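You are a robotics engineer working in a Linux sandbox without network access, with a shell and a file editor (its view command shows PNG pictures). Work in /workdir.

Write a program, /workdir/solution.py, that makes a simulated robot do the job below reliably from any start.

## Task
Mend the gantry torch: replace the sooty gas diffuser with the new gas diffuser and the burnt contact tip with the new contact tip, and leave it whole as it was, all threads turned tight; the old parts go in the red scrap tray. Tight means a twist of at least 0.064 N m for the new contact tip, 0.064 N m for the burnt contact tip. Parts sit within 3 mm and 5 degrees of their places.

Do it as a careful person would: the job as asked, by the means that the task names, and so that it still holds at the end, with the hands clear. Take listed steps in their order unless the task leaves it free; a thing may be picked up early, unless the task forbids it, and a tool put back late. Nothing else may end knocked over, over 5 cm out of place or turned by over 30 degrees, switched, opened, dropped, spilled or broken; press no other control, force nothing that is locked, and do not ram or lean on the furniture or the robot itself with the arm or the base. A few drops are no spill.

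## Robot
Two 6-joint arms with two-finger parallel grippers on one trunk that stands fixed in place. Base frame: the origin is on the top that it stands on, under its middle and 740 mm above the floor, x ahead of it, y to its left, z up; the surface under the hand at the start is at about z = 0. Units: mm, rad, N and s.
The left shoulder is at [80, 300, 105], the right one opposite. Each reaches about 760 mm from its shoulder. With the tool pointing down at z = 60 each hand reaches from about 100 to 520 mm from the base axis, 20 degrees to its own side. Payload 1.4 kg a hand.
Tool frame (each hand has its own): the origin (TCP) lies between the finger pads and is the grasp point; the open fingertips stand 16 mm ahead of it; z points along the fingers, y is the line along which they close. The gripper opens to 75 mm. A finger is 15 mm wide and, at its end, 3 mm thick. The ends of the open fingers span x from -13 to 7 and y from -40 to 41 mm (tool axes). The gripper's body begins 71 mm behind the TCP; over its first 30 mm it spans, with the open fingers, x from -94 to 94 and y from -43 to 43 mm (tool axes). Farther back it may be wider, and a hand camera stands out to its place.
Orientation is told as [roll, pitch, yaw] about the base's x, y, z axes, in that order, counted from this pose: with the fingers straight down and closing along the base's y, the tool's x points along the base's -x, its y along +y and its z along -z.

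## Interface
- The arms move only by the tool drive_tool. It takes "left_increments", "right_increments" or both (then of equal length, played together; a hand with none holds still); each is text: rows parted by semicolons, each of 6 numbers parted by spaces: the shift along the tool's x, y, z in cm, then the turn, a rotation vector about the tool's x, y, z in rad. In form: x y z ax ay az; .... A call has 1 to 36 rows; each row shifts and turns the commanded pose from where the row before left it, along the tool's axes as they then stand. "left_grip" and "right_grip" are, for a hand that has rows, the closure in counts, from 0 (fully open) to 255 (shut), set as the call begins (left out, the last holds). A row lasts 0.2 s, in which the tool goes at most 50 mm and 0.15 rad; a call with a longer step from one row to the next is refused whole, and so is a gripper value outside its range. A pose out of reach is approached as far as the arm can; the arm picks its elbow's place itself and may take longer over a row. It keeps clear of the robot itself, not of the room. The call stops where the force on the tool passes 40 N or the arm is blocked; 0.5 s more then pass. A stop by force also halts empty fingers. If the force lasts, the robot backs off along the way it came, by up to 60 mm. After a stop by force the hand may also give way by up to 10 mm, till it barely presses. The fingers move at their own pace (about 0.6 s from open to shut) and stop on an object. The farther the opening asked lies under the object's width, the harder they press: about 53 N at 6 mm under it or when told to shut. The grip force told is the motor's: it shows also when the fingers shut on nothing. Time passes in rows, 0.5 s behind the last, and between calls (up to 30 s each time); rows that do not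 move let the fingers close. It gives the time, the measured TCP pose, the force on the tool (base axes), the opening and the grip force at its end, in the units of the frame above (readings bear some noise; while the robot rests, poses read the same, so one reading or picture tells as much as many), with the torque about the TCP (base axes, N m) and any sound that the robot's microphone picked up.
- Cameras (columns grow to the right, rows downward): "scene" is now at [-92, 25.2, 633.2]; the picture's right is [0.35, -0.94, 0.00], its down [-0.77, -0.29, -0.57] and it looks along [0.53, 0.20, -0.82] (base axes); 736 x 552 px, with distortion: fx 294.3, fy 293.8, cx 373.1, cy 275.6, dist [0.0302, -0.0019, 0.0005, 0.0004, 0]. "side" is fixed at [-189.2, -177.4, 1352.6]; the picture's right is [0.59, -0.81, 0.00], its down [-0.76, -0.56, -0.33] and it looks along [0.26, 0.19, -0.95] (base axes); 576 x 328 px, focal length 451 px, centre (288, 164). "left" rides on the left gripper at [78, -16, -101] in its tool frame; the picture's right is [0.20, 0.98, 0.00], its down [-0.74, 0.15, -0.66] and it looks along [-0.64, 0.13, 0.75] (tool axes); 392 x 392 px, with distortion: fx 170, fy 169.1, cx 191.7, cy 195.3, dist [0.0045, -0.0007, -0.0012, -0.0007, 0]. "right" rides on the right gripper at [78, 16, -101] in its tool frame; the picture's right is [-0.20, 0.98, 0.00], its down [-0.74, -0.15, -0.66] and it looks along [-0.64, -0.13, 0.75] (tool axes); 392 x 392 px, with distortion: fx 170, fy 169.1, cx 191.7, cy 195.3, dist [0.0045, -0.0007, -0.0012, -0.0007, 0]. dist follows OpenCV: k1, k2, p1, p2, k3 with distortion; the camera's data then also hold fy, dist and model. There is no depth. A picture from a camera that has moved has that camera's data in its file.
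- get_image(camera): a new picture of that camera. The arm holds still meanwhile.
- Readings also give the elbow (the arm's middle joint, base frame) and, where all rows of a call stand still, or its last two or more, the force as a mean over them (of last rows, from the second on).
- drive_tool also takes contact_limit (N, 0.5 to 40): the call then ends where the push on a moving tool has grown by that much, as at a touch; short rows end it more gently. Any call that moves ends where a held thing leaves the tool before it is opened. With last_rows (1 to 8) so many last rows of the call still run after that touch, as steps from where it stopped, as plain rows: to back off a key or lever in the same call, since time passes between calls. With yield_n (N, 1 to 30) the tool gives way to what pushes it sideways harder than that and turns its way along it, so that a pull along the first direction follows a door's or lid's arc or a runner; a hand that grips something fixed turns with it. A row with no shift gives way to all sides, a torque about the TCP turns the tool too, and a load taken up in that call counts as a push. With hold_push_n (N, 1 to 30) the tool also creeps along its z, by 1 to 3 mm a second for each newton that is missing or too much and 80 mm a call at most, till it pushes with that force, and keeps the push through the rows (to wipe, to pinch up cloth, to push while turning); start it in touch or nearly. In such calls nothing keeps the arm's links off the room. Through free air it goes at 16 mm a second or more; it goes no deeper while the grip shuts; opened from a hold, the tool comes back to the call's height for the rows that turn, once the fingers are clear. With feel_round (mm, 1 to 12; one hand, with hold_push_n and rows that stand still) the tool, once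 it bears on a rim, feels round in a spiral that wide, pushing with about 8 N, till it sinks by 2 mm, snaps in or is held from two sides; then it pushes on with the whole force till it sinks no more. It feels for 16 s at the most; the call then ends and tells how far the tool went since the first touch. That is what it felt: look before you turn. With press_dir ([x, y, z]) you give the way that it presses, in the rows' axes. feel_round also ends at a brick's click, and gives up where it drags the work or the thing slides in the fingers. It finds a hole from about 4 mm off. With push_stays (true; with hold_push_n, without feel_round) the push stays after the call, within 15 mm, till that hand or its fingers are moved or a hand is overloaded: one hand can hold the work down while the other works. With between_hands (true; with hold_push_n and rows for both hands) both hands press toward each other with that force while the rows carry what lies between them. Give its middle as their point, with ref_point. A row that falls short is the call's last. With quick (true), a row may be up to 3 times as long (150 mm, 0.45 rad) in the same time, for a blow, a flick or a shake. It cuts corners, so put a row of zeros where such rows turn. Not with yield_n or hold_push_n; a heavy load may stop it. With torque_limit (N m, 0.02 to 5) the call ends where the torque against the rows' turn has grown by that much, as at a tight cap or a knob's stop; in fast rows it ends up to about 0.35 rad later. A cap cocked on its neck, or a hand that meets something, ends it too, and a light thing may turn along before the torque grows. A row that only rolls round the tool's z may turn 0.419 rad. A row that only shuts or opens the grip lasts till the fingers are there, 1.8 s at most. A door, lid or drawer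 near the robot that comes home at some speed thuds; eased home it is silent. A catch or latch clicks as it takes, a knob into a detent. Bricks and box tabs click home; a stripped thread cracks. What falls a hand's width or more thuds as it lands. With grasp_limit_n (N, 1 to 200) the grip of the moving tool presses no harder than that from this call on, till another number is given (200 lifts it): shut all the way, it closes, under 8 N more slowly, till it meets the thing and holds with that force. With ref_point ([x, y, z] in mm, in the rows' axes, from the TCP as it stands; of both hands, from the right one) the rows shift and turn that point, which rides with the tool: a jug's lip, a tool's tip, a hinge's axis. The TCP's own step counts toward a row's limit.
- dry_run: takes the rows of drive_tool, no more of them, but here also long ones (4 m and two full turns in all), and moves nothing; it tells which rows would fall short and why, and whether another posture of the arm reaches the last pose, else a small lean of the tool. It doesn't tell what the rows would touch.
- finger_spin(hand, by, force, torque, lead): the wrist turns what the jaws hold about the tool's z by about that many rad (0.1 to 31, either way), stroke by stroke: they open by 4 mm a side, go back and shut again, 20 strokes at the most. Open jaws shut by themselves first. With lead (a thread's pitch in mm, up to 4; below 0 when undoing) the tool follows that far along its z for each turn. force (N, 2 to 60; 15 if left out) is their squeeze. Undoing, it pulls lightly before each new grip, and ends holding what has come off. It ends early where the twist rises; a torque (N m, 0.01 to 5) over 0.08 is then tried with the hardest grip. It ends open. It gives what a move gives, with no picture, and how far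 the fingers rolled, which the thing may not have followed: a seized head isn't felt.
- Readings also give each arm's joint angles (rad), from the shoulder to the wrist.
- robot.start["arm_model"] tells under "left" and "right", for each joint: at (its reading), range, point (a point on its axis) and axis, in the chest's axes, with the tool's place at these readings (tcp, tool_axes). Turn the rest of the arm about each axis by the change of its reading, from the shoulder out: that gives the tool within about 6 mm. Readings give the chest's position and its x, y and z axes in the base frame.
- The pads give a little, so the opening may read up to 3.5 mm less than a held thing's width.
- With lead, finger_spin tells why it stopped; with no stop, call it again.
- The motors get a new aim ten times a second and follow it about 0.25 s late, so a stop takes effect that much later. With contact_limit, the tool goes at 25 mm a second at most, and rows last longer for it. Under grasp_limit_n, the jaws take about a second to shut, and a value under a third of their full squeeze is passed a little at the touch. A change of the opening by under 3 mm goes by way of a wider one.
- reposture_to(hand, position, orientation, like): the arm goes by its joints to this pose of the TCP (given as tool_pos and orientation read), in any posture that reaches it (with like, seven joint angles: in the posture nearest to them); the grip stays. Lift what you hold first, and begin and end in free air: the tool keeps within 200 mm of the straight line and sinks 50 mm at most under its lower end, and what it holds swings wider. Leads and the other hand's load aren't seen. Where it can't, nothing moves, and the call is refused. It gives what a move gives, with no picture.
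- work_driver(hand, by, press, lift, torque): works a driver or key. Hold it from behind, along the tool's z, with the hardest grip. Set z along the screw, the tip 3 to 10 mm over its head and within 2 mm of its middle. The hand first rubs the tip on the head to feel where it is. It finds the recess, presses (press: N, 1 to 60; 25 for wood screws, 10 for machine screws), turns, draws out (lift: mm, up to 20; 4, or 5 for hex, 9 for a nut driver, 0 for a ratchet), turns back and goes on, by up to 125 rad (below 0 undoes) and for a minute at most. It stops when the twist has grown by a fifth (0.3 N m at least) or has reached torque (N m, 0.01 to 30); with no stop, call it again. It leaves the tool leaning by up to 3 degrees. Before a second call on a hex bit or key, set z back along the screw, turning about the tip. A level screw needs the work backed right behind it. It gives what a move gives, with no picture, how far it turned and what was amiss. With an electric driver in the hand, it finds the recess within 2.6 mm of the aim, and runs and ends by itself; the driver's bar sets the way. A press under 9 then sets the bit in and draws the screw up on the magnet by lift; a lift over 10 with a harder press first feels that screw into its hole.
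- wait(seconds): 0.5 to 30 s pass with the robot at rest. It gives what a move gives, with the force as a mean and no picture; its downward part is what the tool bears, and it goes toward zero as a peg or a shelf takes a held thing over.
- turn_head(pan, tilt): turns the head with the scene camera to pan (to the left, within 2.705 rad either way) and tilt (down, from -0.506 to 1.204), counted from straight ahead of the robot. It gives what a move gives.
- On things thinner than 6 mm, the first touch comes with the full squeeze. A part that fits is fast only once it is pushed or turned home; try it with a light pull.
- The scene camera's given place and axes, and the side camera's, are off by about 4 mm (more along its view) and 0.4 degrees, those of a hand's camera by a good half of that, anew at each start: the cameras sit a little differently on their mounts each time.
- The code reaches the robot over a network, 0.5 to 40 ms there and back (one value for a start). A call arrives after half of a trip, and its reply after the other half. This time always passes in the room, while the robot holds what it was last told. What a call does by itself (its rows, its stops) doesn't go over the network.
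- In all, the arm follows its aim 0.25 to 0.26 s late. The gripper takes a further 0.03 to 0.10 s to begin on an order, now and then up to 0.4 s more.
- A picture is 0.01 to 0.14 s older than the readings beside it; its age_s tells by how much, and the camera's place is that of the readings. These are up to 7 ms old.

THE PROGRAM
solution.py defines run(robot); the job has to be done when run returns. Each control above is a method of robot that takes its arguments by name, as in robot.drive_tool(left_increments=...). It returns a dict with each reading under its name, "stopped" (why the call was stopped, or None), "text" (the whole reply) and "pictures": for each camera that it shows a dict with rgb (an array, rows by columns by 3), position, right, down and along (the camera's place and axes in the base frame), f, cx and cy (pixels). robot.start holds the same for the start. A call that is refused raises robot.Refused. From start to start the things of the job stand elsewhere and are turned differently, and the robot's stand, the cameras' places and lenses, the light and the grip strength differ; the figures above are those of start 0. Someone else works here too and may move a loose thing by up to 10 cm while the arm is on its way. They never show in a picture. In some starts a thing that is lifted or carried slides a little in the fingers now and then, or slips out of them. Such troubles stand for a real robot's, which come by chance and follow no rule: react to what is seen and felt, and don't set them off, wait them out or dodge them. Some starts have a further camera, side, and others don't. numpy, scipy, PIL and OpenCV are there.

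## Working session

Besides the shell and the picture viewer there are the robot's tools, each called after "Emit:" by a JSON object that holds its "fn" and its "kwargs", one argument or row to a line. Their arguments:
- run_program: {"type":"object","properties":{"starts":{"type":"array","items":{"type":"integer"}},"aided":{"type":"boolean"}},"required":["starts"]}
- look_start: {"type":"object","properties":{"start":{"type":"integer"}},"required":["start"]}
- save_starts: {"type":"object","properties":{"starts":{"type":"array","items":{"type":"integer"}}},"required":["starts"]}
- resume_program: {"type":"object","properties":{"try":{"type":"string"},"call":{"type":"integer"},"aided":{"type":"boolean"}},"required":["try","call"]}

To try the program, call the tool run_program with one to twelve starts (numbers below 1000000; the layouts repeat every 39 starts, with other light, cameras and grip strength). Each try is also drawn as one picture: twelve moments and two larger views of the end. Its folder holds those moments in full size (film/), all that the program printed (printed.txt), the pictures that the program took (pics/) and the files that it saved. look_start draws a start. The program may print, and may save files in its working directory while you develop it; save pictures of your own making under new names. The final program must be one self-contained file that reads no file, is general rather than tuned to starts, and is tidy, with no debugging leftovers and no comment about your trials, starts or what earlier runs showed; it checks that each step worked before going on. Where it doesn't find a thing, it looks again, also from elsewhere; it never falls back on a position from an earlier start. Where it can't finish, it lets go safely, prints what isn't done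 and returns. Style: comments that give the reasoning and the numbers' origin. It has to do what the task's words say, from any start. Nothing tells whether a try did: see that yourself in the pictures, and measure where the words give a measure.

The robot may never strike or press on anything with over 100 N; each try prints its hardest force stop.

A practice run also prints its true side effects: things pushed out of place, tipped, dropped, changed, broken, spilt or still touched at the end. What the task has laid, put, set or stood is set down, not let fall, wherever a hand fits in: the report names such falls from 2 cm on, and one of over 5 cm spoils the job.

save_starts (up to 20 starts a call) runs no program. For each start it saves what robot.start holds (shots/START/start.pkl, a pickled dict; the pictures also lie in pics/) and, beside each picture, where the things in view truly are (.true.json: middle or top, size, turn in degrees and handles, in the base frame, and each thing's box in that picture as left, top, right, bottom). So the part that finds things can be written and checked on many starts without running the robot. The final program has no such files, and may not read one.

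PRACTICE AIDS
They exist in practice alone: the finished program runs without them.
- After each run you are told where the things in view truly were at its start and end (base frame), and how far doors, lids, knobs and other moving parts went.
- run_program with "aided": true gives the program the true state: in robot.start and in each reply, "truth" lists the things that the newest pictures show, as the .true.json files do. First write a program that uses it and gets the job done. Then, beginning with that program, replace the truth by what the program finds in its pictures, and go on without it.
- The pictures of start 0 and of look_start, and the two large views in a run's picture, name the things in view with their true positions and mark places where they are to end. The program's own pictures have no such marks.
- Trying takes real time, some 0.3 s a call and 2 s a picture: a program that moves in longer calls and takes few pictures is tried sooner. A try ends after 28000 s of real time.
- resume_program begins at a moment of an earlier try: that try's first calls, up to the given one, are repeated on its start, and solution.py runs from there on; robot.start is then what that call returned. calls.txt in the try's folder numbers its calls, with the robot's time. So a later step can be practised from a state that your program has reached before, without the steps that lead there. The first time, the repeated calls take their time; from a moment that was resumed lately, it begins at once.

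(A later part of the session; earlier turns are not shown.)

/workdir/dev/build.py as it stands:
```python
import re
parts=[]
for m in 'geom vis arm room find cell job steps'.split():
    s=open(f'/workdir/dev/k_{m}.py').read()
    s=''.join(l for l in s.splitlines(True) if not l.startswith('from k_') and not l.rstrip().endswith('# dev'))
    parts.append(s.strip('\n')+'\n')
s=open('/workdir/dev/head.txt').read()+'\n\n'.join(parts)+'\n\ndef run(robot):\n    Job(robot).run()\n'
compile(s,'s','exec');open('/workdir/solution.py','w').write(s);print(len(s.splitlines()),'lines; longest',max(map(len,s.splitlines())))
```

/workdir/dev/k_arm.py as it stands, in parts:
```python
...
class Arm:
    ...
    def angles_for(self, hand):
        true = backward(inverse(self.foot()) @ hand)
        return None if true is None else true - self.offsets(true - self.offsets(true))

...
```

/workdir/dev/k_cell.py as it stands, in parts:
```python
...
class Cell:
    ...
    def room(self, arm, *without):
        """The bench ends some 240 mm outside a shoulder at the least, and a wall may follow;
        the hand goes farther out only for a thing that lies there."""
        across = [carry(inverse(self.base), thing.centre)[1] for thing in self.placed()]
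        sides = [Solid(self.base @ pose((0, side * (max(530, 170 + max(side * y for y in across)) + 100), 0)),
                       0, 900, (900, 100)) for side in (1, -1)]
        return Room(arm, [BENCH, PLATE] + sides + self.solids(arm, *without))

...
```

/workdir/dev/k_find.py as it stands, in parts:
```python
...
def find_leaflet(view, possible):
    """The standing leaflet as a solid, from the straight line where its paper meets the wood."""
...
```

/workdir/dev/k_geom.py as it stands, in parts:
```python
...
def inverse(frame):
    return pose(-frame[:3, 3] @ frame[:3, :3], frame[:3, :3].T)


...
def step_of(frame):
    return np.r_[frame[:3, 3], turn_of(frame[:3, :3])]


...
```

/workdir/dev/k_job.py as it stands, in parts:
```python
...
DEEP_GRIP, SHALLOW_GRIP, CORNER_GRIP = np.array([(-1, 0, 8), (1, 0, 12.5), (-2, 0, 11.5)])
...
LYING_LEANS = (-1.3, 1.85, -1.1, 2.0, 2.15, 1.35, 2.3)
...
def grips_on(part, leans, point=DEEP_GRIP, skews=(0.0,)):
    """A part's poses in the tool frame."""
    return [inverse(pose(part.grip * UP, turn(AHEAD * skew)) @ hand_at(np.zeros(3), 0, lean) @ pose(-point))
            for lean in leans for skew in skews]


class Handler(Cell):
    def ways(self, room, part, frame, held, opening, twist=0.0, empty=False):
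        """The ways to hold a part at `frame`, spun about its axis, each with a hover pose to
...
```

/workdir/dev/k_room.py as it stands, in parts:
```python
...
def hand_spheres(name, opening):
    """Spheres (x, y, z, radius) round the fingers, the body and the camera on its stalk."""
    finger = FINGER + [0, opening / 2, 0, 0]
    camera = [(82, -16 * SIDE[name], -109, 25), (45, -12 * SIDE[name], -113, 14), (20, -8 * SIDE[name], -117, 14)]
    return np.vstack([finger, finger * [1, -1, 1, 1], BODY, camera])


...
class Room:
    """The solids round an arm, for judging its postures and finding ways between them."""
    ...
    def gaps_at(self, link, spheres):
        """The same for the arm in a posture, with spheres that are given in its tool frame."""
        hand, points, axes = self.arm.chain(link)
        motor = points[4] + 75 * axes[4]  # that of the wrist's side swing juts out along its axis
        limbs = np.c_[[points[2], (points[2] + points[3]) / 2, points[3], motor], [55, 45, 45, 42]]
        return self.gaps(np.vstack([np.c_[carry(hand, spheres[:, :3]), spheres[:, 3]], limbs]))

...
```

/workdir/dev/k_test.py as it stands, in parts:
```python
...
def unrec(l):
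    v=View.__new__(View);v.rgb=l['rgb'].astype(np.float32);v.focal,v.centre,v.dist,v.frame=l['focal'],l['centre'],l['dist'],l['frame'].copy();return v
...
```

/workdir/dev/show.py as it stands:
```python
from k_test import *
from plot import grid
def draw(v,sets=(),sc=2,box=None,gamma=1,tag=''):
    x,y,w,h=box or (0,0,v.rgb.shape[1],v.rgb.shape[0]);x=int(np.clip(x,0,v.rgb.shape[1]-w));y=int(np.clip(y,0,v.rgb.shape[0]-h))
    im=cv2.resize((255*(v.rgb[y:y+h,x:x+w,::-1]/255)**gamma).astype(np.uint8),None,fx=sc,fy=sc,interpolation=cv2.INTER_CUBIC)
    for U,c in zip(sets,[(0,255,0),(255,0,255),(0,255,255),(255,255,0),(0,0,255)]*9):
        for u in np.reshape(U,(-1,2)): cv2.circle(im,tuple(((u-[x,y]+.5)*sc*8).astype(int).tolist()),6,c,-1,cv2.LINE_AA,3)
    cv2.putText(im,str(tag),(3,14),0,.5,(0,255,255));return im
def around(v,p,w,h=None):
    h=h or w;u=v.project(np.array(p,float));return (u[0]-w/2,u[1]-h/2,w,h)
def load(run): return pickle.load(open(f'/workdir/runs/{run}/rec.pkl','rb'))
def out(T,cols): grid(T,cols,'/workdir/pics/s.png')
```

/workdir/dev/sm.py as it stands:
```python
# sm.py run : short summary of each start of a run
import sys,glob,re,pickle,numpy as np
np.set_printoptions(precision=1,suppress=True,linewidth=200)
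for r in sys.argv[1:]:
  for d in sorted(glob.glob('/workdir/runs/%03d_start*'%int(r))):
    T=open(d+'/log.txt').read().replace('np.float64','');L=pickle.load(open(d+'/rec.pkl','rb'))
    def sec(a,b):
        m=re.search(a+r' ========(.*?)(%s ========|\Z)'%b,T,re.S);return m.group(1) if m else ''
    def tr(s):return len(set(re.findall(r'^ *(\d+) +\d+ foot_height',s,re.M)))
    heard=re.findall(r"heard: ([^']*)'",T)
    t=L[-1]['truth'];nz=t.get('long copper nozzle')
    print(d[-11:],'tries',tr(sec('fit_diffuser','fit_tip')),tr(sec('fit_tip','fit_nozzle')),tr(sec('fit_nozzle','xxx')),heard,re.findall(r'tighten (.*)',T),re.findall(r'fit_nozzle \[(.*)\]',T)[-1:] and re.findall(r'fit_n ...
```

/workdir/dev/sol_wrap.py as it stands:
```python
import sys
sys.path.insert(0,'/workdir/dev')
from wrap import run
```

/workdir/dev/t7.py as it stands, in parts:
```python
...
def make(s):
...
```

```bash
cd /workdir/runs; for s in 1 40 79 118 157 196 235 313 625; do for d in 0[3-9]*_start$s; do [ -f $d/log.txt ] && echo $d $(grep -m1 "approach new contact tip" $d/log.txt); done; done; cd ../dev; cat > t45.py <<'E'
from t7 import *
from show import load,unrec
import glob
for dd in sorted(glob.glob('/workdir/runs/0[4-9]*_start*/rec.pkl')):
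    s=int(dd.split('start')[1].split('/')[0])
    if s%39!=1:continue
    j=make(1);true=j.leaflet[0];L=load(dd.split('/')[3])
    for l in [l for l in L if l['tag']=='survey'][:6:5]:
        j.leaflet=find_leaflet(unrec(l),j.on_bench);f=j.leaflet[0]
        for p in j.old_tip,j.old_diffuser,j.nozzle,j.new_diffuser:p.frame=None;p.mounted=False
        p=j.new_tip;a=j.arms[0];room=j.room(a,p);o=[]
        for lean,held in zip(LYING_LEANS+(2.45,),grips_on(p,LYING_LEANS+(2.45,),SHALLOW_GRIP)):
            w=j.ways(room,p,p.frame,held,29)
            if w:o.append((lean,int(w[0].cost),round(float(Room(a,[true]).gaps_at(a.angles_for(w[0].hand),hand_spheres('right',29))[0]))))
        print(s,step_of(inverse(true.frame)@f.frame)*[1,1,1,57,57,57],f.half,o)
E
python3 t45.py
```

```text
037_start40 238 559 approach new contact tip cost27 op29 arc0 r [ 68.3 -229.2 91.2] h-10 l0.42 o29.4
042_start79 230 517 approach new contact tip cost52 op29 arc0 r [ 70.2 -229.3 93. ] h-10 l0.43 o29.2
050_start118 233 562 approach new contact tip cost58 op29 arc0 r [ 68.3 -228.8 93.6] h-9 l0.43 o29.1
053_start157 236 555 approach new contact tip cost81 op29 arc0 r [ 65.6 -229.6 94. ] h-9 l0.43 o29.1
054_start196
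056_start196 275 584 approach new contact tip cost32 op29 arc0 r [ 66. -227.8 91.1] h-9 l0.42 o29.0
054_start235 235 563 approach new contact tip cost33 op29 arc0 r [ 66.2 -229.4 92.9] h-10 l0.42 o29.2
060_start313 263 563 approach new contact tip cost94 op46 arc0 r [ 69.6 -233.7 94.1] h21 l0.58 o47.2
073_start625 231 504 approach new contact tip cost129 op29 arc0 r [ 65. -228. 91.6] h-9 l0.73 o29.1
79 [ 0.54  0.49  0.2   0.17  0.   -0.47] [ 80.  210.3] [(2.15, 13, 8), (2.3, 19, 9)]
79 [ 0.5   0.49  0.18  0.17  0.   -0.47] [ 80.  210.3] [(2.15, 13, 8), (2.3, 20, 9)]
118 [ 0.84  1.23  0.31  0.17  0.   -0.47] [ 80. 210.] [(2.15, 12, 8), (2.3, 18, 9)]
118 [ 0.94  1.24  0.34  0.17  0.   -0.47] [ 80. 210.] [(2.15, 11, 8), (2.3, 18, 9)]
157 [-0.27  1.8  -0.1   0.17  0.   -0.47] [ 80.   210.24] [(2.15, 13, 8), (2.3, 20, 9)]
157 [-0.25  1.86 -0.09  0.17  0.   -0.47] [ 80.   210.24] [(2.15, 13, 8), (2.3, 20, 9)]
196 [-0.19  1.87 -0.07  0.17  0.   -0.47] [ 80. 210.] [(2.15, 13, 8), (2.3, 20, 9)]
196 [-0.25  3.01 -0.09  0.17  0.   -0.47] [ 80. 210.] [(2.15, 12, 8), (2.3, 19, 9)]
235 [ 0.32  1.91  0.12  0.17  0.   -0.47] [ 80. 210.] [(2.15, 12, 8), (2.3, 19, 9)]
235 [ 0.29  1.96  0.11  0.17  0.   -0.47] [ 80. 210.] [(2.15, 12, 8), (2.3, 19, 9)]
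196 [-0.14  3.   -0.05  0.    0.    0.  ] [ 80.   210.12] [(2.15, 10, 8), (2.3, 16, 9)]
196 [-0.15  1.93 -0.05  0.    0.    0.  ] [ 80. 210.] [(2.15, 10, 8), (2.3, 17, 9)]
313 [ 1.27  0.71  0.46  0.17  0.   -0.47] [ 80. 210.] [(2.15, 11, 8), (2.3, 18, 9)]
313 [ 1.29  0.78  0.47  0.17  0.   -0.47] [ 80. 210.] [(2.15, 11, 8), (2.3, 18, 9)]
625 [-0.18  2.15 -0.06  0.17  0.   -0.47] [ 80.   210.69] [(2.15, 13, 8), (2.3, 20, 9)]
625 [-0.16  2.15 -0.06  0.17  0.   -0.47] [ 80.   210.69] [(2.15, 13, 8), (2.3, 20, 9)]
```

```bash
cd /workdir/dev; python3 build.py; cp ../solution.py solution_v6.py; cp sol_wrap.py ../solution.py
```

```text
2277 lines; longest 126
```

Emit:
{"fn": "run_program", "kwargs": {
  "starts": [702,705,707,709,711,713,714,716,719,722,725,727],
  "aided": true
}}

```text
start 702: the program ran to its end; ended at 1094 s after 524 calls; force stops 0; side effects: none; picture: runs/074_start702/film.png
truly, at the start (base frame, mm): new gas diffuser middle [242.0, -202.0, 10.0], turned 155.0 degrees; new contact tip middle [310.0, -40.0, 23.0], turned -57.0 degrees; long copper nozzle middle [280.0, 60.0, 103.0], turned -90.0 degrees; scrap top [270.0, 360.0, 4.0], turned -90.0 degrees; red scrap tray middle [270.0, 360.0, 16.0], turned -90.0 degrees; leaflet middle [486.0, 87.0, 133.0], turned -86.0 degrees
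truly, at the end (base frame, mm): new contact tip middle [280.0, 60.0, 117.0], turned -58.0 degrees; long copper nozzle middle [280.0, 59.0, 103.0], turned -88.0 degrees; sooty gas diffuser middle [273.0, 360.0, 14.0], turned 2.0 degrees; burnt contact tip middle [255.0, 407.0, 10.0], turned 86.0 degrees; scrap top [270.0, 360.0, 4.0], turned -90.0 degrees; red scrap tray middle [270.0, 360.0, 16.0], turned -90.0 degrees; leaflet middle [486.0, 87.0, 133.0], turned -86.0 degrees
Trouble in the step 'take the nozzle off': the left arm stopped: stopped in row 12 (left hand): the held thing left the tool; the commanded pose is now the measured one
The torch is mended.
calls 524 pics 52 time 1093.3 cpu 20

start 705: the program ran to its end; ended at 1000 s after 478 calls; force stops 0; side effects: none; picture: runs/074_start705/film.png
truly, at the start (base frame, mm): new gas diffuser middle [437.0, -233.0, 10.0], turned -138.0 degrees; new contact tip middle [328.0, -123.0, 23.0], turned 144.0 degrees; long copper nozzle middle [280.0, -40.0, 103.0], turned -90.0 degrees; scrap top [270.0, 260.0, 4.0], turned -90.0 degrees; red scrap tray middle [270.0, 260.0, 16.0], turned -90.0 degrees; leaflet middle [448.0, 128.0, 133.0], turned -86.0 degrees
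truly, at the end (base frame, mm): new gas diffuser middle [280.0, -40.0, 89.0], turned 179.0 degrees; new contact tip middle [280.0, -40.0, 117.0], turned 144.0 degrees; long copper nozzle middle [280.0, -40.0, 103.0], turned -90.0 degrees; sooty gas diffuser middle [273.0, 290.0, 14.0], turned -75.0 degrees; burnt contact tip middle [269.0, 229.0, 27.0], turned 1.0 degrees; scrap top [272.0, 260.0, 4.0], turned -90.0 degrees; red scrap tray middle [272.0, 260.0, 16.0], turned -90.0 degrees; leaflet middle [448.0, 128.0, 133.0], turned -86.0 degrees
The torch is mended.
calls 478 pics 48 time 999.0 cpu 19

start 707: the program ran to its end; ended at 1125 s after 544 calls; force stops 0; side effects: none; picture: runs/074_start707/film.png
truly, at the start (base frame, mm): new gas diffuser middle [109.0, -81.0, 10.0], turned 78.0 degrees; new contact tip middle [139.0, -212.0, 23.0], turned 144.0 degrees; long copper nozzle middle [180.0, -140.0, 103.0], turned -90.0 degrees; burnt contact tip middle [180.0, -140.0, 117.0], turned -90.0 degrees; scrap top [170.0, 160.0, 4.0], turned -90.0 degrees; leaflet middle [417.0, -142.0, 133.0], turned -88.0 degrees; red scrap tray middle [170.0, 160.0, 16.0], turned -90.0 degrees
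truly, at the end (base frame, mm): new gas diffuser middle [180.0, -140.0, 89.0], turned 47.0 degrees; new contact tip middle [180.0, -140.0, 117.0], turned -164.0 degrees; long copper nozzle middle [180.0, -140.0, 103.0], turned -90.0 degrees; sooty gas diffuser middle [170.0, 191.0, 14.0], turned -15.0 degrees; burnt contact tip middle [172.0, 130.0, 27.0], turned -106.0 degrees; scrap top [170.0, 160.0, 4.0], turned -90.0 degrees; red scrap tray middle [170.0, 160.0, 16.0], turned -90.0 degrees; leaflet middle [417.0, -142.0, 133.0], turned -88.0 degrees
The torch is mended.
calls 544 pics 51 time 1124.0 cpu 21

start 709: the program ran to its end; ended at 956 s after 459 calls; force stops 0; side effects: none; picture: runs/074_start709/film.png
truly, at the start (base frame, mm): new gas diffuser middle [307.0, -144.0, 10.0], turned 17.0 degrees; new contact tip middle [205.0, -191.0, 23.0], turned -125.0 degrees; long copper nozzle middle [280.0, -40.0, 103.0], turned -90.0 degrees; scrap top [270.0, 260.0, 4.0], turned -90.0 degrees; red scrap tray middle [270.0, 260.0, 16.0], turned -90.0 degrees; leaflet middle [515.0, -33.0, 133.0], turned -89.0 degrees
truly, at the end (base frame, mm): new gas diffuser middle [280.0, -40.0, 89.0], turned 30.0 degrees; new contact tip middle [280.0, -40.0, 117.0], turned -61.0 degrees; long copper nozzle middle [280.0, -40.0, 103.0], turned -90.0 degrees; sooty gas diffuser middle [274.0, 290.0, 14.0], turned -30.0 degrees; burnt contact tip middle [273.0, 231.0, 27.0], turned 21.0 degrees; scrap top [274.0, 259.0, 4.0], turned -90.0 degrees; red scrap tray middle [274.0, 259.0, 16.0], turned -90.0 degrees
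The torch is mended.
calls 459 pics 48 time 955.7 cpu 18

start 711: the program ran to its end; ended at 990 s after 463 calls; force stops 0; side effects: none; picture: runs/074_start711/film.png
truly, at the start (base frame, mm): new gas diffuser middle [112.0, -119.0, 10.0], turned -53.0 degrees; new contact tip middle [290.0, -189.0, 23.0], turned -83.0 degrees; long copper nozzle middle [280.0, -40.0, 103.0], turned -90.0 degrees; scrap top [270.0, 260.0, 4.0], turned -90.0 degrees; red scrap tray middle [270.0, 260.0, 16.0], turned -90.0 degrees; leaflet middle [512.0, 71.0, 133.0], turned -75.0 degrees
truly, at the end (base frame, mm): new contact tip middle [280.0, -40.0, 117.0], turned -111.0 degrees; long copper nozzle middle [280.0, -40.0, 103.0], turned -91.0 degrees; sooty gas diffuser middle [271.0, 290.0, 14.0], turned -75.0 degrees; burnt contact tip middle [269.0, 233.0, 27.0], turned 23.0 degrees; scrap top [271.0, 260.0, 4.0], turned -90.0 degrees; red scrap tray middle [271.0, 260.0, 16.0], turned -90.0 degrees
The torch is mended.
calls 463 pics 48 time 989.1 cpu 18

start 713: the program ran to its end; ended at 1008 s after 477 calls; force stops 0; side effects: none; picture: runs/074_start713/film.png
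truly, at the start (base frame, mm): new gas diffuser middle [147.0, 128.0, 10.0], turned 130.0 degrees; new contact tip middle [188.0, 23.0, 31.0], turned 29.0 degrees; long copper nozzle middle [230.0, 60.0, 103.0], turned -90.0 degrees; scrap top [220.0, 360.0, 4.0], turned -90.0 degrees; red scrap tray middle [220.0, 360.0, 16.0], turned -90.0 degrees; leaflet middle [433.0, 59.0, 133.0], turned -79.0 degrees
truly, at the end (base frame, mm): new gas diffuser middle [230.0, 60.0, 89.0], turned 113.0 degrees; new contact tip middle [230.0, 60.0, 117.0], turned 138.0 degrees; long copper nozzle middle [230.0, 60.0, 103.0], turned -76.0 degrees; sooty gas diffuser middle [220.0, 332.0, 14.0], turned 32.0 degrees; burnt contact tip middle [218.0, 389.0, 27.0], turned -28.0 degrees; scrap top [220.0, 360.0, 4.0], turned -90.0 degrees; red scrap tray middle [220.0, 360.0, 16.0], turned -90.0 degrees; leaflet middle [433.0, 59.0, 133.0], turned -79.0 degrees
The torch is mended.
calls 477 pics 48 time 1007.0 cpu 19

start 714: the program ran to its end; ended at 1096 s after 517 calls; force stops 0; side effects: none; picture: runs/074_start714/film.png
truly, at the start (base frame, mm): new gas diffuser middle [91.0, -148.0, 10.0], turned 175.0 degrees; new contact tip middle [176.0, -408.0, 23.0], turned 4.0 degrees; long copper nozzle middle [230.0, -140.0, 103.0], turned -90.0 degrees; scrap top [220.0, 160.0, 4.0], turned -90.0 degrees; leaflet middle [459.0, -160.0, 133.0], turned -85.0 degrees; red scrap tray middle [220.0, 160.0, 16.0], turned -90.0 degrees
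truly, at the end (base frame, mm): new gas diffuser middle [230.0, -140.0, 89.0], turned 89.0 degrees; new contact tip middle [230.0, -140.0, 117.0], turned 10.0 degrees; long copper nozzle middle [230.0, -140.0, 103.0], turned -91.0 degrees; sooty gas diffuser middle [221.0, 190.0, 14.0], turned -90.0 degrees; burnt contact tip middle [225.0, 129.0, 27.0], turned -106.0 degrees; scrap top [220.0, 160.0, 4.0], turned -90.0 degrees; red scrap tray middle [220.0, 160.0, 16.0], turned -90.0 degrees; leaflet middle [459.0, -160.0, 133.0], turned -85.0 degrees
The torch is mended.
calls 517 pics 60 time 1095.2 cpu 23

start 716: the program ran to its end; ended at 1039 s after 494 calls; force stops 0; side effects: none; picture: runs/074_start716/film.png
truly, at the start (base frame, mm): new gas diffuser middle [251.0, -267.0, 10.0], turned -85.0 degrees; new contact tip middle [126.0, -146.0, 23.0], turned 2.0 degrees; long copper nozzle middle [280.0, -40.0, 103.0], turned -90.0 degrees; scrap top [270.0, 260.0, 4.0], turned -90.0 degrees; red scrap tray middle [270.0, 260.0, 16.0], turned -90.0 degrees; leaflet middle [494.0, -65.0, 133.0], turned -105.0 degrees
truly, at the end (base frame, mm): new gas diffuser middle [280.0, -40.0, 89.0], turned -97.0 degrees; new contact tip middle [280.0, -40.0, 117.0], turned 33.0 degrees; long copper nozzle middle [279.0, -40.0, 103.0], turned -91.0 degrees; sooty gas diffuser middle [271.0, 292.0, 14.0], turned -91.0 degrees; burnt contact tip middle [270.0, 234.0, 27.0], turned 0.0 degrees; scrap top [270.0, 260.0, 4.0], turned -90.0 degrees; red scrap tray middle [270.0, 260.0, 16.0], turned -90.0 degrees; leaflet middle [494.0, -65.0, 133.0], turned -105.0 degrees
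The torch is mended.
calls 494 pics 49 time 1038.6 cpu 18

start 719: the program ran to its end; ended at 941 s after 442 calls; force stops 0; side effects: none; picture: runs/074_start719/film.png
truly, at the start (base frame, mm): new gas diffuser middle [246.0, -266.0, 10.0], turned 17.0 degrees; new contact tip middle [245.0, -183.0, 23.0], turned -164.0 degrees; long copper nozzle middle [280.0, -90.0, 103.0], turned -90.0 degrees; burnt contact tip middle [280.0, -90.0, 117.0], turned -90.0 degrees; scrap top [270.0, 210.0, 4.0], turned -90.0 degrees; red scrap tray middle [270.0, 210.0, 16.0], turned -90.0 degrees; leaflet middle [460.0, 33.0, 133.0], turned -94.0 degrees
truly, at the end (base frame, mm): new gas diffuser middle [280.0, -90.0, 89.0], turned -2.0 degrees; new contact tip middle [280.0, -90.0, 117.0], turned -135.0 degrees; long copper nozzle middle [280.0, -89.0, 103.0], turned -92.0 degrees; sooty gas diffuser middle [272.0, 244.0, 14.0], turned -30.0 degrees; burnt contact tip middle [270.0, 180.0, 27.0], turned -105.0 degrees; scrap top [271.0, 213.0, 4.0], turned -90.0 degrees; red scrap tray middle [271.0, 213.0, 16.0], turned -90.0 degrees
The torch is mended.
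calls 442 pics 47 time 940.2 cpu 19

start 722: the program ran to its end; ended at 935 s after 450 calls; force stops 0; side effects: none; picture: runs/074_start722/film.png
truly, at the start (base frame, mm): new gas diffuser middle [260.0, -217.0, 10.0], turned 142.0 degrees; new contact tip middle [366.0, -35.0, 23.0], turned 51.0 degrees; long copper nozzle middle [280.0, -140.0, 103.0], turned -90.0 degrees; scrap top [270.0, 160.0, 4.0], turned -90.0 degrees; red scrap tray middle [270.0, 160.0, 16.0], turned -90.0 degrees; leaflet middle [507.0, -99.0, 133.0], turned -87.0 degrees
truly, at the end (base frame, mm): new gas diffuser middle [280.0, -140.0, 89.0], turned 157.0 degrees; new contact tip middle [280.0, -140.0, 117.0], turned 5.0 degrees; long copper nozzle middle [280.0, -140.0, 103.0], turned -92.0 degrees; sooty gas diffuser middle [272.0, 161.0, 14.0], turned -44.0 degrees; burnt contact tip middle [271.0, 129.0, 27.0], turned -1.0 degrees; scrap top [270.0, 160.0, 4.0], turned -90.0 degrees; red scrap tray middle [270.0, 160.0, 16.0], turned -90.0 degrees; leaflet middle [507.0, -99.0, 133.0], turned -87.0 degrees
The torch is mended.
calls 450 pics 48 time 934.5 cpu 17

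start 725: the program ran to its end; ended at 969 s after 460 calls; force stops 0; side effects: none; picture: runs/074_start725/film.png
truly, at the start (base frame, mm): new gas diffuser middle [120.0, 7.0, 10.0], turned 32.0 degrees; new contact tip middle [142.0, -194.0, 23.0], turned 112.0 degrees; long copper nozzle middle [230.0, 110.0, 103.0], turned -90.0 degrees; burnt contact tip middle [230.0, 110.0, 117.0], turned -90.0 degrees; scrap top [220.0, 410.0, 4.0], turned -90.0 degrees; red scrap tray middle [220.0, 410.0, 16.0], turned -90.0 degrees; leaflet middle [433.0, 112.0, 133.0], turned -92.0 degrees
truly, at the end (base frame, mm): new gas diffuser middle [230.0, 110.0, 89.0], turned 11.0 degrees; new contact tip middle [230.0, 110.0, 117.0], turned 56.0 degrees; long copper nozzle middle [230.0, 110.0, 103.0], turned -89.0 degrees; sooty gas diffuser middle [218.0, 379.0, 14.0], turned 18.0 degrees; burnt contact tip middle [214.0, 438.0, 27.0], turned 64.0 degrees; scrap top [220.0, 410.0, 4.0], turned -90.0 degrees; red scrap tray middle [220.0, 410.0, 16.0], turned -90.0 degrees; leaflet middle [433.0, 112.0, 133.0], turned -92.0 degrees
The torch is mended.
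calls 460 pics 48 time 968.1 cpu 20

start 727: the program ran to its end; ended at 1007 s after 485 calls; force stops 0; side effects: none; picture: runs/074_start727/film.png
truly, at the start (base frame, mm): new gas diffuser middle [96.0, -139.0, 10.0], turned 133.0 degrees; new contact tip middle [278.0, -232.0, 23.0], turned 36.0 degrees; long copper nozzle middle [280.0, -140.0, 103.0], turned -90.0 degrees; scrap top [270.0, 160.0, 4.0], turned -90.0 degrees; leaflet middle [498.0, -192.0, 133.0], turned -93.0 degrees; red scrap tray middle [270.0, 160.0, 16.0], turned -90.0 degrees
truly, at the end (base frame, mm): new gas diffuser middle [280.0, -140.0, 89.0], turned 130.0 degrees; new contact tip middle [280.0, -140.0, 117.0], turned 46.0 degrees; long copper nozzle middle [280.0, -140.0, 103.0], turned -90.0 degrees; sooty gas diffuser middle [272.0, 191.0, 14.0], turned -31.0 degrees; burnt contact tip middle [268.0, 129.0, 27.0], turned 0.0 degrees; scrap top [271.0, 160.0, 4.0], turned -90.0 degrees; red scrap tray middle [271.0, 160.0, 16.0], turned -90.0 degrees; leaflet middle [498.0, -192.0, 133.0], turned -93.0 degrees
The torch is mended.
calls 485 pics 48 time 1006.6 cpu 19
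```

```bash
cd /workdir/dev; cp solution_v5.py ../solution.py; python3 sm.py 74 | cut -c1-420
```

```text
74_start702 tries 2 1 2 ['pop', 'snap'] ['[0.08, 0.18] friction 0.03'] 0.7 (-88.0, 1) ['the left arm stopped: stopped in row 12 (left hand): the held thing left the tool; the commanded pose is now the measured one'] oor 0 dry 0 settle 2
74_start705 tries 3 1 2 ['pop', 'snap'] ['[0.01, 0.18] friction 0.03'] 0.6 (-90.0, 1) [] oor 0 dry 0 settle 3
74_start707 tries 2 1 2 ['pop', 'snap'] ['[(0.2)] friction 0.04'] 0.2 (-90.0, 0) [] oor 0 dry 0 settle 1
74_start709 tries 2 1 2 ['pop', 'snap'] ['[(0.09), (0.07), (0.02), (0.18)] friction 0.03'] -0.5 (-90.0, 0) [] oor 0 dry 0 settle 2
74_start711 tries 2 1 2 ['pop', 'snap'] ['[(0.0), (-0.04), (0.16), (0.17)] friction 0.04'] -0.3 (-91.0, 0) [] oor 0 dry 0 settle 0
74_start713 tries 2 1 2 ['pop', 'snap'] ['[0.09, 0.04, 0.1, 0.19] friction 0.03'] -0.5 (-76.0, 1) [] oor 0 dry 0 settle 0
74_start714 tries 2 1 2 ['pop', 'snap'] ['[0.07, 0.01, 0.14, 0.16, 0.04, 0.02, 0.22] friction 0.03'] -0.4 (-91.0, 0) [] oor 0 dry 0 settle 2
74_start716 tries 2 1 2 ['pop', 'snap'] ['[0.09, 0.16, 0.05, 0.04, 0.09, 0.19] friction 0.03'] -1.7 (-91.0, 2) [] oor 0 dry 0 settle 1
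74_start719 tries 2 1 2 ['pop', 'snap'] ['[0.25] friction 0.03'] 1.1 (-92.0, 1) [] oor 0 dry 0 settle 3
74_start722 tries 2 1 2 ['pop', 'snap'] ['[-0.05, 0.15, 0.16, 0.08, -0.02, 0.23] friction 0.03'] -1.1 (-92.0, 0) [] oor 0 dry 0 settle 1
74_start725 tries 2 1 2 ['pop', 'snap'] ['[-0.03, 0.16, 0.18] friction 0.03'] 0.5 (-89.0, 0) [] oor 0 dry 0 settle 4
74_start727 tries 2 1 4 ['pop', 'snap'] ['[0.12, 0.02, 0.03, 0.17, 0.15, 0.08, 0.03, 0.21] friction 0.03'] -0.6 (-90.0, 1) [] oor 0 dry 0 settle 2
```

```bash
cd /workdir/dev && python3 build.py && cmp /workdir/solution.py solution_v6.py && echo same; wc -l /workdir/solution.py; python3 -m pyflakes /workdir/solution.py 2>&1 | head; grep -n -i -E "trial|start [0-9]|earlier run|debug|TODO|open\(|pickle|truth" /workdir/solution.py | head -20
```

```text
2277 lines; longest 126
same
2277 /workdir/solution.py
python3.13: No module named pyflakes
```

Emit:
{"fn": "run_program", "kwargs": {
  "starts": [800,803,806,809,812,815,818,821,824,827,830,835]
}}

```text
start 800: the program ran to its end; ended at 905 s after 431 calls; force stops 0; side effects: none; picture: runs/075_start800/film.png
truly, at the start (base frame, mm): new gas diffuser middle [260.0, -217.0, 10.0], turned 142.0 degrees; new contact tip middle [366.0, -35.0, 23.0], turned 51.0 degrees; long copper nozzle middle [280.0, -140.0, 103.0], turned -90.0 degrees; scrap top [270.0, 160.0, 4.0], turned -90.0 degrees; red scrap tray middle [270.0, 160.0, 16.0], turned -90.0 degrees; leaflet middle [507.0, -99.0, 133.0], turned -87.0 degrees
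truly, at the end (base frame, mm): new gas diffuser middle [280.0, -140.0, 89.0], turned 180.0 degrees; new contact tip middle [280.0, -140.0, 117.0], turned 6.0 degrees; long copper nozzle middle [280.0, -140.0, 103.0], turned -90.0 degrees; sooty gas diffuser middle [272.0, 159.0, 14.0], turned -47.0 degrees; burnt contact tip middle [272.0, 130.0, 27.0], turned -1.0 degrees; scrap top [270.0, 160.0, 4.0], turned -90.0 degrees; red scrap tray middle [270.0, 160.0, 16.0], turned -90.0 degrees; leaflet middle [507.0, -99.0, 133.0], turned -87.0 degrees
The torch is mended.

start 803: the program ran to its end; ended at 979 s after 459 calls; force stops 0; side effects: none; picture: runs/075_start803/film.png
truly, at the start (base frame, mm): new gas diffuser middle [120.0, 7.0, 10.0], turned 32.0 degrees; new contact tip middle [142.0, -194.0, 23.0], turned 112.0 degrees; long copper nozzle middle [230.0, 110.0, 103.0], turned -90.0 degrees; scrap top [220.0, 410.0, 4.0], turned -90.0 degrees; red scrap tray middle [220.0, 410.0, 16.0], turned -90.0 degrees; leaflet middle [433.0, 112.0, 133.0], turned -92.0 degrees
truly, at the end (base frame, mm): new gas diffuser middle [230.0, 110.0, 89.0], turned 31.0 degrees; new contact tip middle [230.0, 110.0, 117.0], turned 76.0 degrees; long copper nozzle middle [230.0, 110.0, 103.0], turned -90.0 degrees; sooty gas diffuser middle [219.0, 382.0, 14.0], turned 15.0 degrees; burnt contact tip middle [213.0, 439.0, 27.0], turned 49.0 degrees; scrap top [220.0, 410.0, 4.0], turned -90.0 degrees; red scrap tray middle [220.0, 410.0, 16.0], turned -90.0 degrees; leaflet middle [433.0, 112.0, 133.0], turned -92.0 degrees
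The torch is mended.

start 806: the program ran to its end; ended at 973 s after 458 calls; force stops 0; side effects: none; picture: runs/075_start806/film.png
truly, at the start (base frame, mm): new gas diffuser middle [250.0, -188.0, 10.0], turned 108.0 degrees; new contact tip middle [345.0, -128.0, 23.0], turned 40.0 degrees; long copper nozzle middle [280.0, -40.0, 103.0], turned -90.0 degrees; scrap top [270.0, 260.0, 4.0], turned -90.0 degrees; red scrap tray middle [270.0, 260.0, 16.0], turned -90.0 degrees; leaflet middle [519.0, -14.0, 133.0], turned -95.0 degrees
truly, at the end (base frame, mm): new gas diffuser middle [280.0, -40.0, 89.0], turned 138.0 degrees; new contact tip middle [280.0, -40.0, 117.0], turned 54.0 degrees; long copper nozzle middle [280.0, -40.0, 103.0], turned -88.0 degrees; sooty gas diffuser middle [274.0, 290.0, 14.0], turned -90.0 degrees; burnt contact tip middle [269.0, 231.0, 27.0], turned 0.0 degrees; scrap top [272.0, 260.0, 4.0], turned -90.0 degrees; red scrap tray middle [272.0, 260.0, 16.0], turned -90.0 degrees
The torch is mended.

start 809: the program ran to its end; ended at 995 s after 482 calls; force stops 0; side effects: none; picture: runs/075_start809/film.png
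truly, at the start (base frame, mm): new gas diffuser middle [206.0, 3.0, 10.0], turned 163.0 degrees; new contact tip middle [172.0, 68.0, 23.0], turned -157.0 degrees; long copper nozzle middle [280.0, 60.0, 103.0], turned -90.0 degrees; scrap top [270.0, 360.0, 4.0], turned -90.0 degrees; red scrap tray middle [270.0, 360.0, 16.0], turned -90.0 degrees; leaflet middle [494.0, 117.0, 133.0], turned -108.0 degrees
truly, at the end (base frame, mm): new gas diffuser middle [280.0, 60.0, 89.0], turned 176.0 degrees; new contact tip middle [280.0, 60.0, 117.0], turned -143.0 degrees; long copper nozzle middle [280.0, 60.0, 103.0], turned -90.0 degrees; sooty gas diffuser middle [269.0, 331.0, 14.0], turned 12.0 degrees; burnt contact tip middle [268.0, 388.0, 27.0], turned 30.0 degrees; scrap top [270.0, 360.0, 4.0], turned -90.0 degrees; red scrap tray middle [270.0, 360.0, 16.0], turned -90.0 degrees; leaflet middle [494.0, 117.0, 133.0], turned -108.0 degrees
The torch is mended.

start 812: the program ran to its end; ended at 1112 s after 557 calls; force stops 0; side effects: none; picture: runs/075_start812/film.png
truly, at the start (base frame, mm): new gas diffuser middle [236.0, -255.0, 10.0], turned 18.0 degrees; new contact tip middle [175.0, -7.0, 23.0], turned -3.0 degrees; long copper nozzle middle [280.0, -40.0, 103.0], turned -90.0 degrees; scrap top [270.0, 260.0, 4.0], turned -90.0 degrees; red scrap tray middle [270.0, 260.0, 16.0], turned -90.0 degrees; leaflet middle [495.0, 74.0, 133.0], turned -103.0 degrees
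truly, at the end (base frame, mm): new gas diffuser middle [280.0, -40.0, 89.0], turned 3.0 degrees; new contact tip middle [280.0, -40.0, 117.0], turned -18.0 degrees; long copper nozzle middle [279.0, -40.0, 103.0], turned -90.0 degrees; sooty gas diffuser middle [269.0, 292.0, 14.0], turned -90.0 degrees; burnt contact tip middle [267.0, 232.0, 27.0], turned -16.0 degrees; scrap top [270.0, 260.0, 4.0], turned -90.0 degrees; red scrap tray middle [270.0, 260.0, 16.0], turned -90.0 degrees
The torch is mended.

start 815: the program ran to its end; ended at 1046 s after 498 calls; force stops 0; side effects: none; picture: runs/075_start815/film.png
truly, at the start (base frame, mm): new gas diffuser middle [293.0, -234.0, 10.0], turned -131.0 degrees; new contact tip middle [261.0, -144.0, 31.0], turned -171.0 degrees; long copper nozzle middle [280.0, -140.0, 103.0], turned -90.0 degrees; scrap top [270.0, 160.0, 4.0], turned -90.0 degrees; red scrap tray middle [270.0, 160.0, 16.0], turned -90.0 degrees; leaflet middle [515.0, -10.0, 133.0], turned -81.0 degrees
truly, at the end (base frame, mm): new gas diffuser middle [280.0, -140.0, 89.0], turned -118.0 degrees; new contact tip middle [280.0, -140.0, 117.0], turned -154.0 degrees; long copper nozzle middle [281.0, -139.0, 104.0], turned -89.0 degrees; sooty gas diffuser middle [266.0, 154.0, 14.0], turned -46.0 degrees; burnt contact tip middle [269.0, 128.0, 27.0], turned -1.0 degrees; scrap top [270.0, 160.0, 4.0], turned -90.0 degrees; red scrap tray middle [270.0, 160.0, 16.0], turned -90.0 degrees
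The torch is mended.

start 818: the program ran to its end; ended at 1010 s after 480 calls; force stops 0; side effects: none; picture: runs/075_start818/film.png
truly, at the start (base frame, mm): new gas diffuser middle [64.0, 69.0, 10.0], turned -158.0 degrees; new contact tip middle [108.0, 24.0, 23.0], turned 23.0 degrees; long copper nozzle middle [230.0, 60.0, 103.0], turned -90.0 degrees; burnt contact tip middle [230.0, 60.0, 117.0], turned -90.0 degrees; scrap top [220.0, 360.0, 4.0], turned -90.0 degrees; leaflet middle [439.0, 231.0, 133.0], turned -78.0 degrees; red scrap tray middle [220.0, 360.0, 16.0], turned -90.0 degrees
truly, at the end (base frame, mm): new gas diffuser middle [230.0, 60.0, 89.0], turned -86.0 degrees; new contact tip middle [230.0, 60.0, 117.0], turned -7.0 degrees; long copper nozzle middle [230.0, 60.0, 103.0], turned -89.0 degrees; sooty gas diffuser middle [217.0, 335.0, 14.0], turned 26.0 degrees; burnt contact tip middle [218.0, 392.0, 27.0], turned 79.0 degrees; scrap top [220.0, 360.0, 4.0], turned -90.0 degrees; red scrap tray middle [220.0, 360.0, 16.0], turned -90.0 degrees; leaflet middle [439.0, 231.0, 133.0], turned -78.0 degrees
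The torch is mended.

start 821: the program ran to its end; ended at 1136 s after 540 calls; force stops 0; side effects: none; picture: runs/075_start821/film.png
truly, at the start (base frame, mm): new gas diffuser middle [110.0, -150.0, 10.0], turned 92.0 degrees; new contact tip middle [316.0, -35.0, 31.0], turned 5.0 degrees; long copper nozzle middle [280.0, -40.0, 103.0], turned -90.0 degrees; scrap top [270.0, 260.0, 4.0], turned -90.0 degrees; red scrap tray middle [270.0, 260.0, 16.0], turned -90.0 degrees; leaflet middle [491.0, 82.0, 133.0], turned -96.0 degrees
truly, at the end (base frame, mm): new gas diffuser middle [280.0, -40.0, 89.0], turned 106.0 degrees; new contact tip middle [280.0, -40.0, 117.0], turned 37.0 degrees; long copper nozzle middle [280.0, -40.0, 103.0], turned -90.0 degrees; sooty gas diffuser middle [273.0, 293.0, 14.0], turned -31.0 degrees; burnt contact tip middle [271.0, 231.0, 27.0], turned 2.0 degrees; scrap top [271.0, 260.0, 4.0], turned -90.0 degrees; red scrap tray middle [271.0, 260.0, 16.0], turned -90.0 degrees; leaflet middle [491.0, 82.0, 133.0], turned -96.0 degrees
The torch is mended.

start 824: the program ran to its end; ended at 1287 s after 638 calls; force stops 0; side effects: none; picture: runs/075_start824/film.png
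truly, at the start (base frame, mm): new gas diffuser middle [109.0, -81.0, 10.0], turned 78.0 degrees; new contact tip middle [139.0, -212.0, 23.0], turned 144.0 degrees; long copper nozzle middle [180.0, -140.0, 103.0], turned -90.0 degrees; burnt contact tip middle [180.0, -140.0, 117.0], turned -90.0 degrees; scrap top [170.0, 160.0, 4.0], turned -90.0 degrees; leaflet middle [417.0, -142.0, 133.0], turned -88.0 degrees; red scrap tray middle [170.0, 160.0, 16.0], turned -90.0 degrees
truly, at the end (base frame, mm): new gas diffuser middle [180.0, -140.0, 89.0], turned 49.0 degrees; new contact tip middle [180.0, -140.0, 117.0], turned -157.0 degrees; long copper nozzle middle [180.0, -140.0, 103.0], turned -90.0 degrees; sooty gas diffuser middle [172.0, 191.0, 14.0], turned -19.0 degrees; burnt contact tip middle [167.0, 129.0, 27.0], turned -105.0 degrees; scrap top [170.0, 160.0, 4.0], turned -90.0 degrees; red scrap tray middle [170.0, 160.0, 16.0], turned -90.0 degrees; leaflet middle [417.0, -142.0, 133.0], turned -88.0 degrees
Trouble in the step 'take the nozzle off': the nozzle does not come off
The torch is mended.

start 827: the program ran to its end; ended at 956 s after 450 calls; force stops 0; side effects: none; picture: runs/075_start827/film.png
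truly, at the start (base frame, mm): new gas diffuser middle [223.0, -197.0, 10.0], turned 116.0 degrees; new contact tip middle [354.0, -201.0, 6.0], turned 83.0 degrees; long copper nozzle middle [280.0, 10.0, 103.0], turned -90.0 degrees; scrap top [270.0, 310.0, 4.0], turned -90.0 degrees; red scrap tray middle [270.0, 310.0, 16.0], turned -90.0 degrees; leaflet middle [497.0, 66.0, 133.0], turned -78.0 degrees
truly, at the end (base frame, mm): new gas diffuser middle [280.0, 10.0, 89.0], turned 160.0 degrees; new contact tip middle [280.0, 10.0, 117.0], turned 120.0 degrees; long copper nozzle middle [280.0, 10.0, 103.0], turned -91.0 degrees; sooty gas diffuser middle [270.0, 281.0, 14.0], turned -30.0 degrees; burnt contact tip middle [270.0, 341.0, 27.0], turned 30.0 degrees; scrap top [271.0, 310.0, 4.0], turned -90.0 degrees; red scrap tray middle [271.0, 310.0, 16.0], turned -90.0 degrees
The torch is mended.

start 830: the program ran to its end; ended at 1018 s after 487 calls; force stops 0; side effects: none; picture: runs/075_start830/film.png
truly, at the start (base frame, mm): new gas diffuser middle [147.0, 128.0, 10.0], turned 130.0 degrees; new contact tip middle [188.0, 23.0, 31.0], turned 29.0 degrees; long copper nozzle middle [230.0, 60.0, 103.0], turned -90.0 degrees; burnt contact tip middle [230.0, 60.0, 117.0], turned -90.0 degrees; scrap top [220.0, 360.0, 4.0], turned -90.0 degrees; red scrap tray middle [220.0, 360.0, 16.0], turned -90.0 degrees; leaflet middle [433.0, 59.0, 133.0], turned -79.0 degrees
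truly, at the end (base frame, mm): new gas diffuser middle [230.0, 60.0, 89.0], turned 118.0 degrees; new contact tip middle [230.0, 60.0, 117.0], turned 147.0 degrees; long copper nozzle middle [230.0, 60.0, 103.0], turned -91.0 degrees; sooty gas diffuser middle [217.0, 333.0, 14.0], turned 30.0 degrees; burnt contact tip middle [214.0, 393.0, 27.0], turned 80.0 degrees; scrap top [220.0, 360.0, 4.0], turned -90.0 degrees; red scrap tray middle [220.0, 360.0, 16.0], turned -90.0 degrees; leaflet middle [433.0, 59.0, 133.0], turned -79.0 degrees
The torch is mended.

start 835: the program ran to its end; ended at 917 s after 428 calls; force stops 0; side effects: none; picture: runs/075_start835/film.png
truly, at the start (base frame, mm): new gas diffuser middle [189.0, -250.0, 10.0], turned -127.0 degrees; new contact tip middle [140.0, -201.0, 23.0], turned -16.0 degrees; long copper nozzle middle [230.0, -140.0, 103.0], turned -90.0 degrees; scrap top [220.0, 160.0, 4.0], turned -90.0 degrees; red scrap tray middle [220.0, 160.0, 16.0], turned -90.0 degrees; leaflet middle [459.0, -74.0, 133.0], turned -91.0 degrees
truly, at the end (base frame, mm): new gas diffuser middle [230.0, -140.0, 89.0], turned -53.0 degrees; new contact tip middle [230.0, -140.0, 117.0], turned 30.0 degrees; long copper nozzle middle [230.0, -140.0, 103.0], turned -91.0 degrees; sooty gas diffuser middle [222.0, 162.0, 14.0], turned -44.0 degrees; burnt contact tip middle [223.0, 129.0, 27.0], turned -121.0 degrees; scrap top [220.0, 160.0, 4.0], turned -90.0 degrees; red scrap tray middle [220.0, 160.0, 16.0], turned -90.0 degrees; leaflet middle [459.0, -74.0, 133.0], turned -91.0 degrees
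The torch is mended.
```

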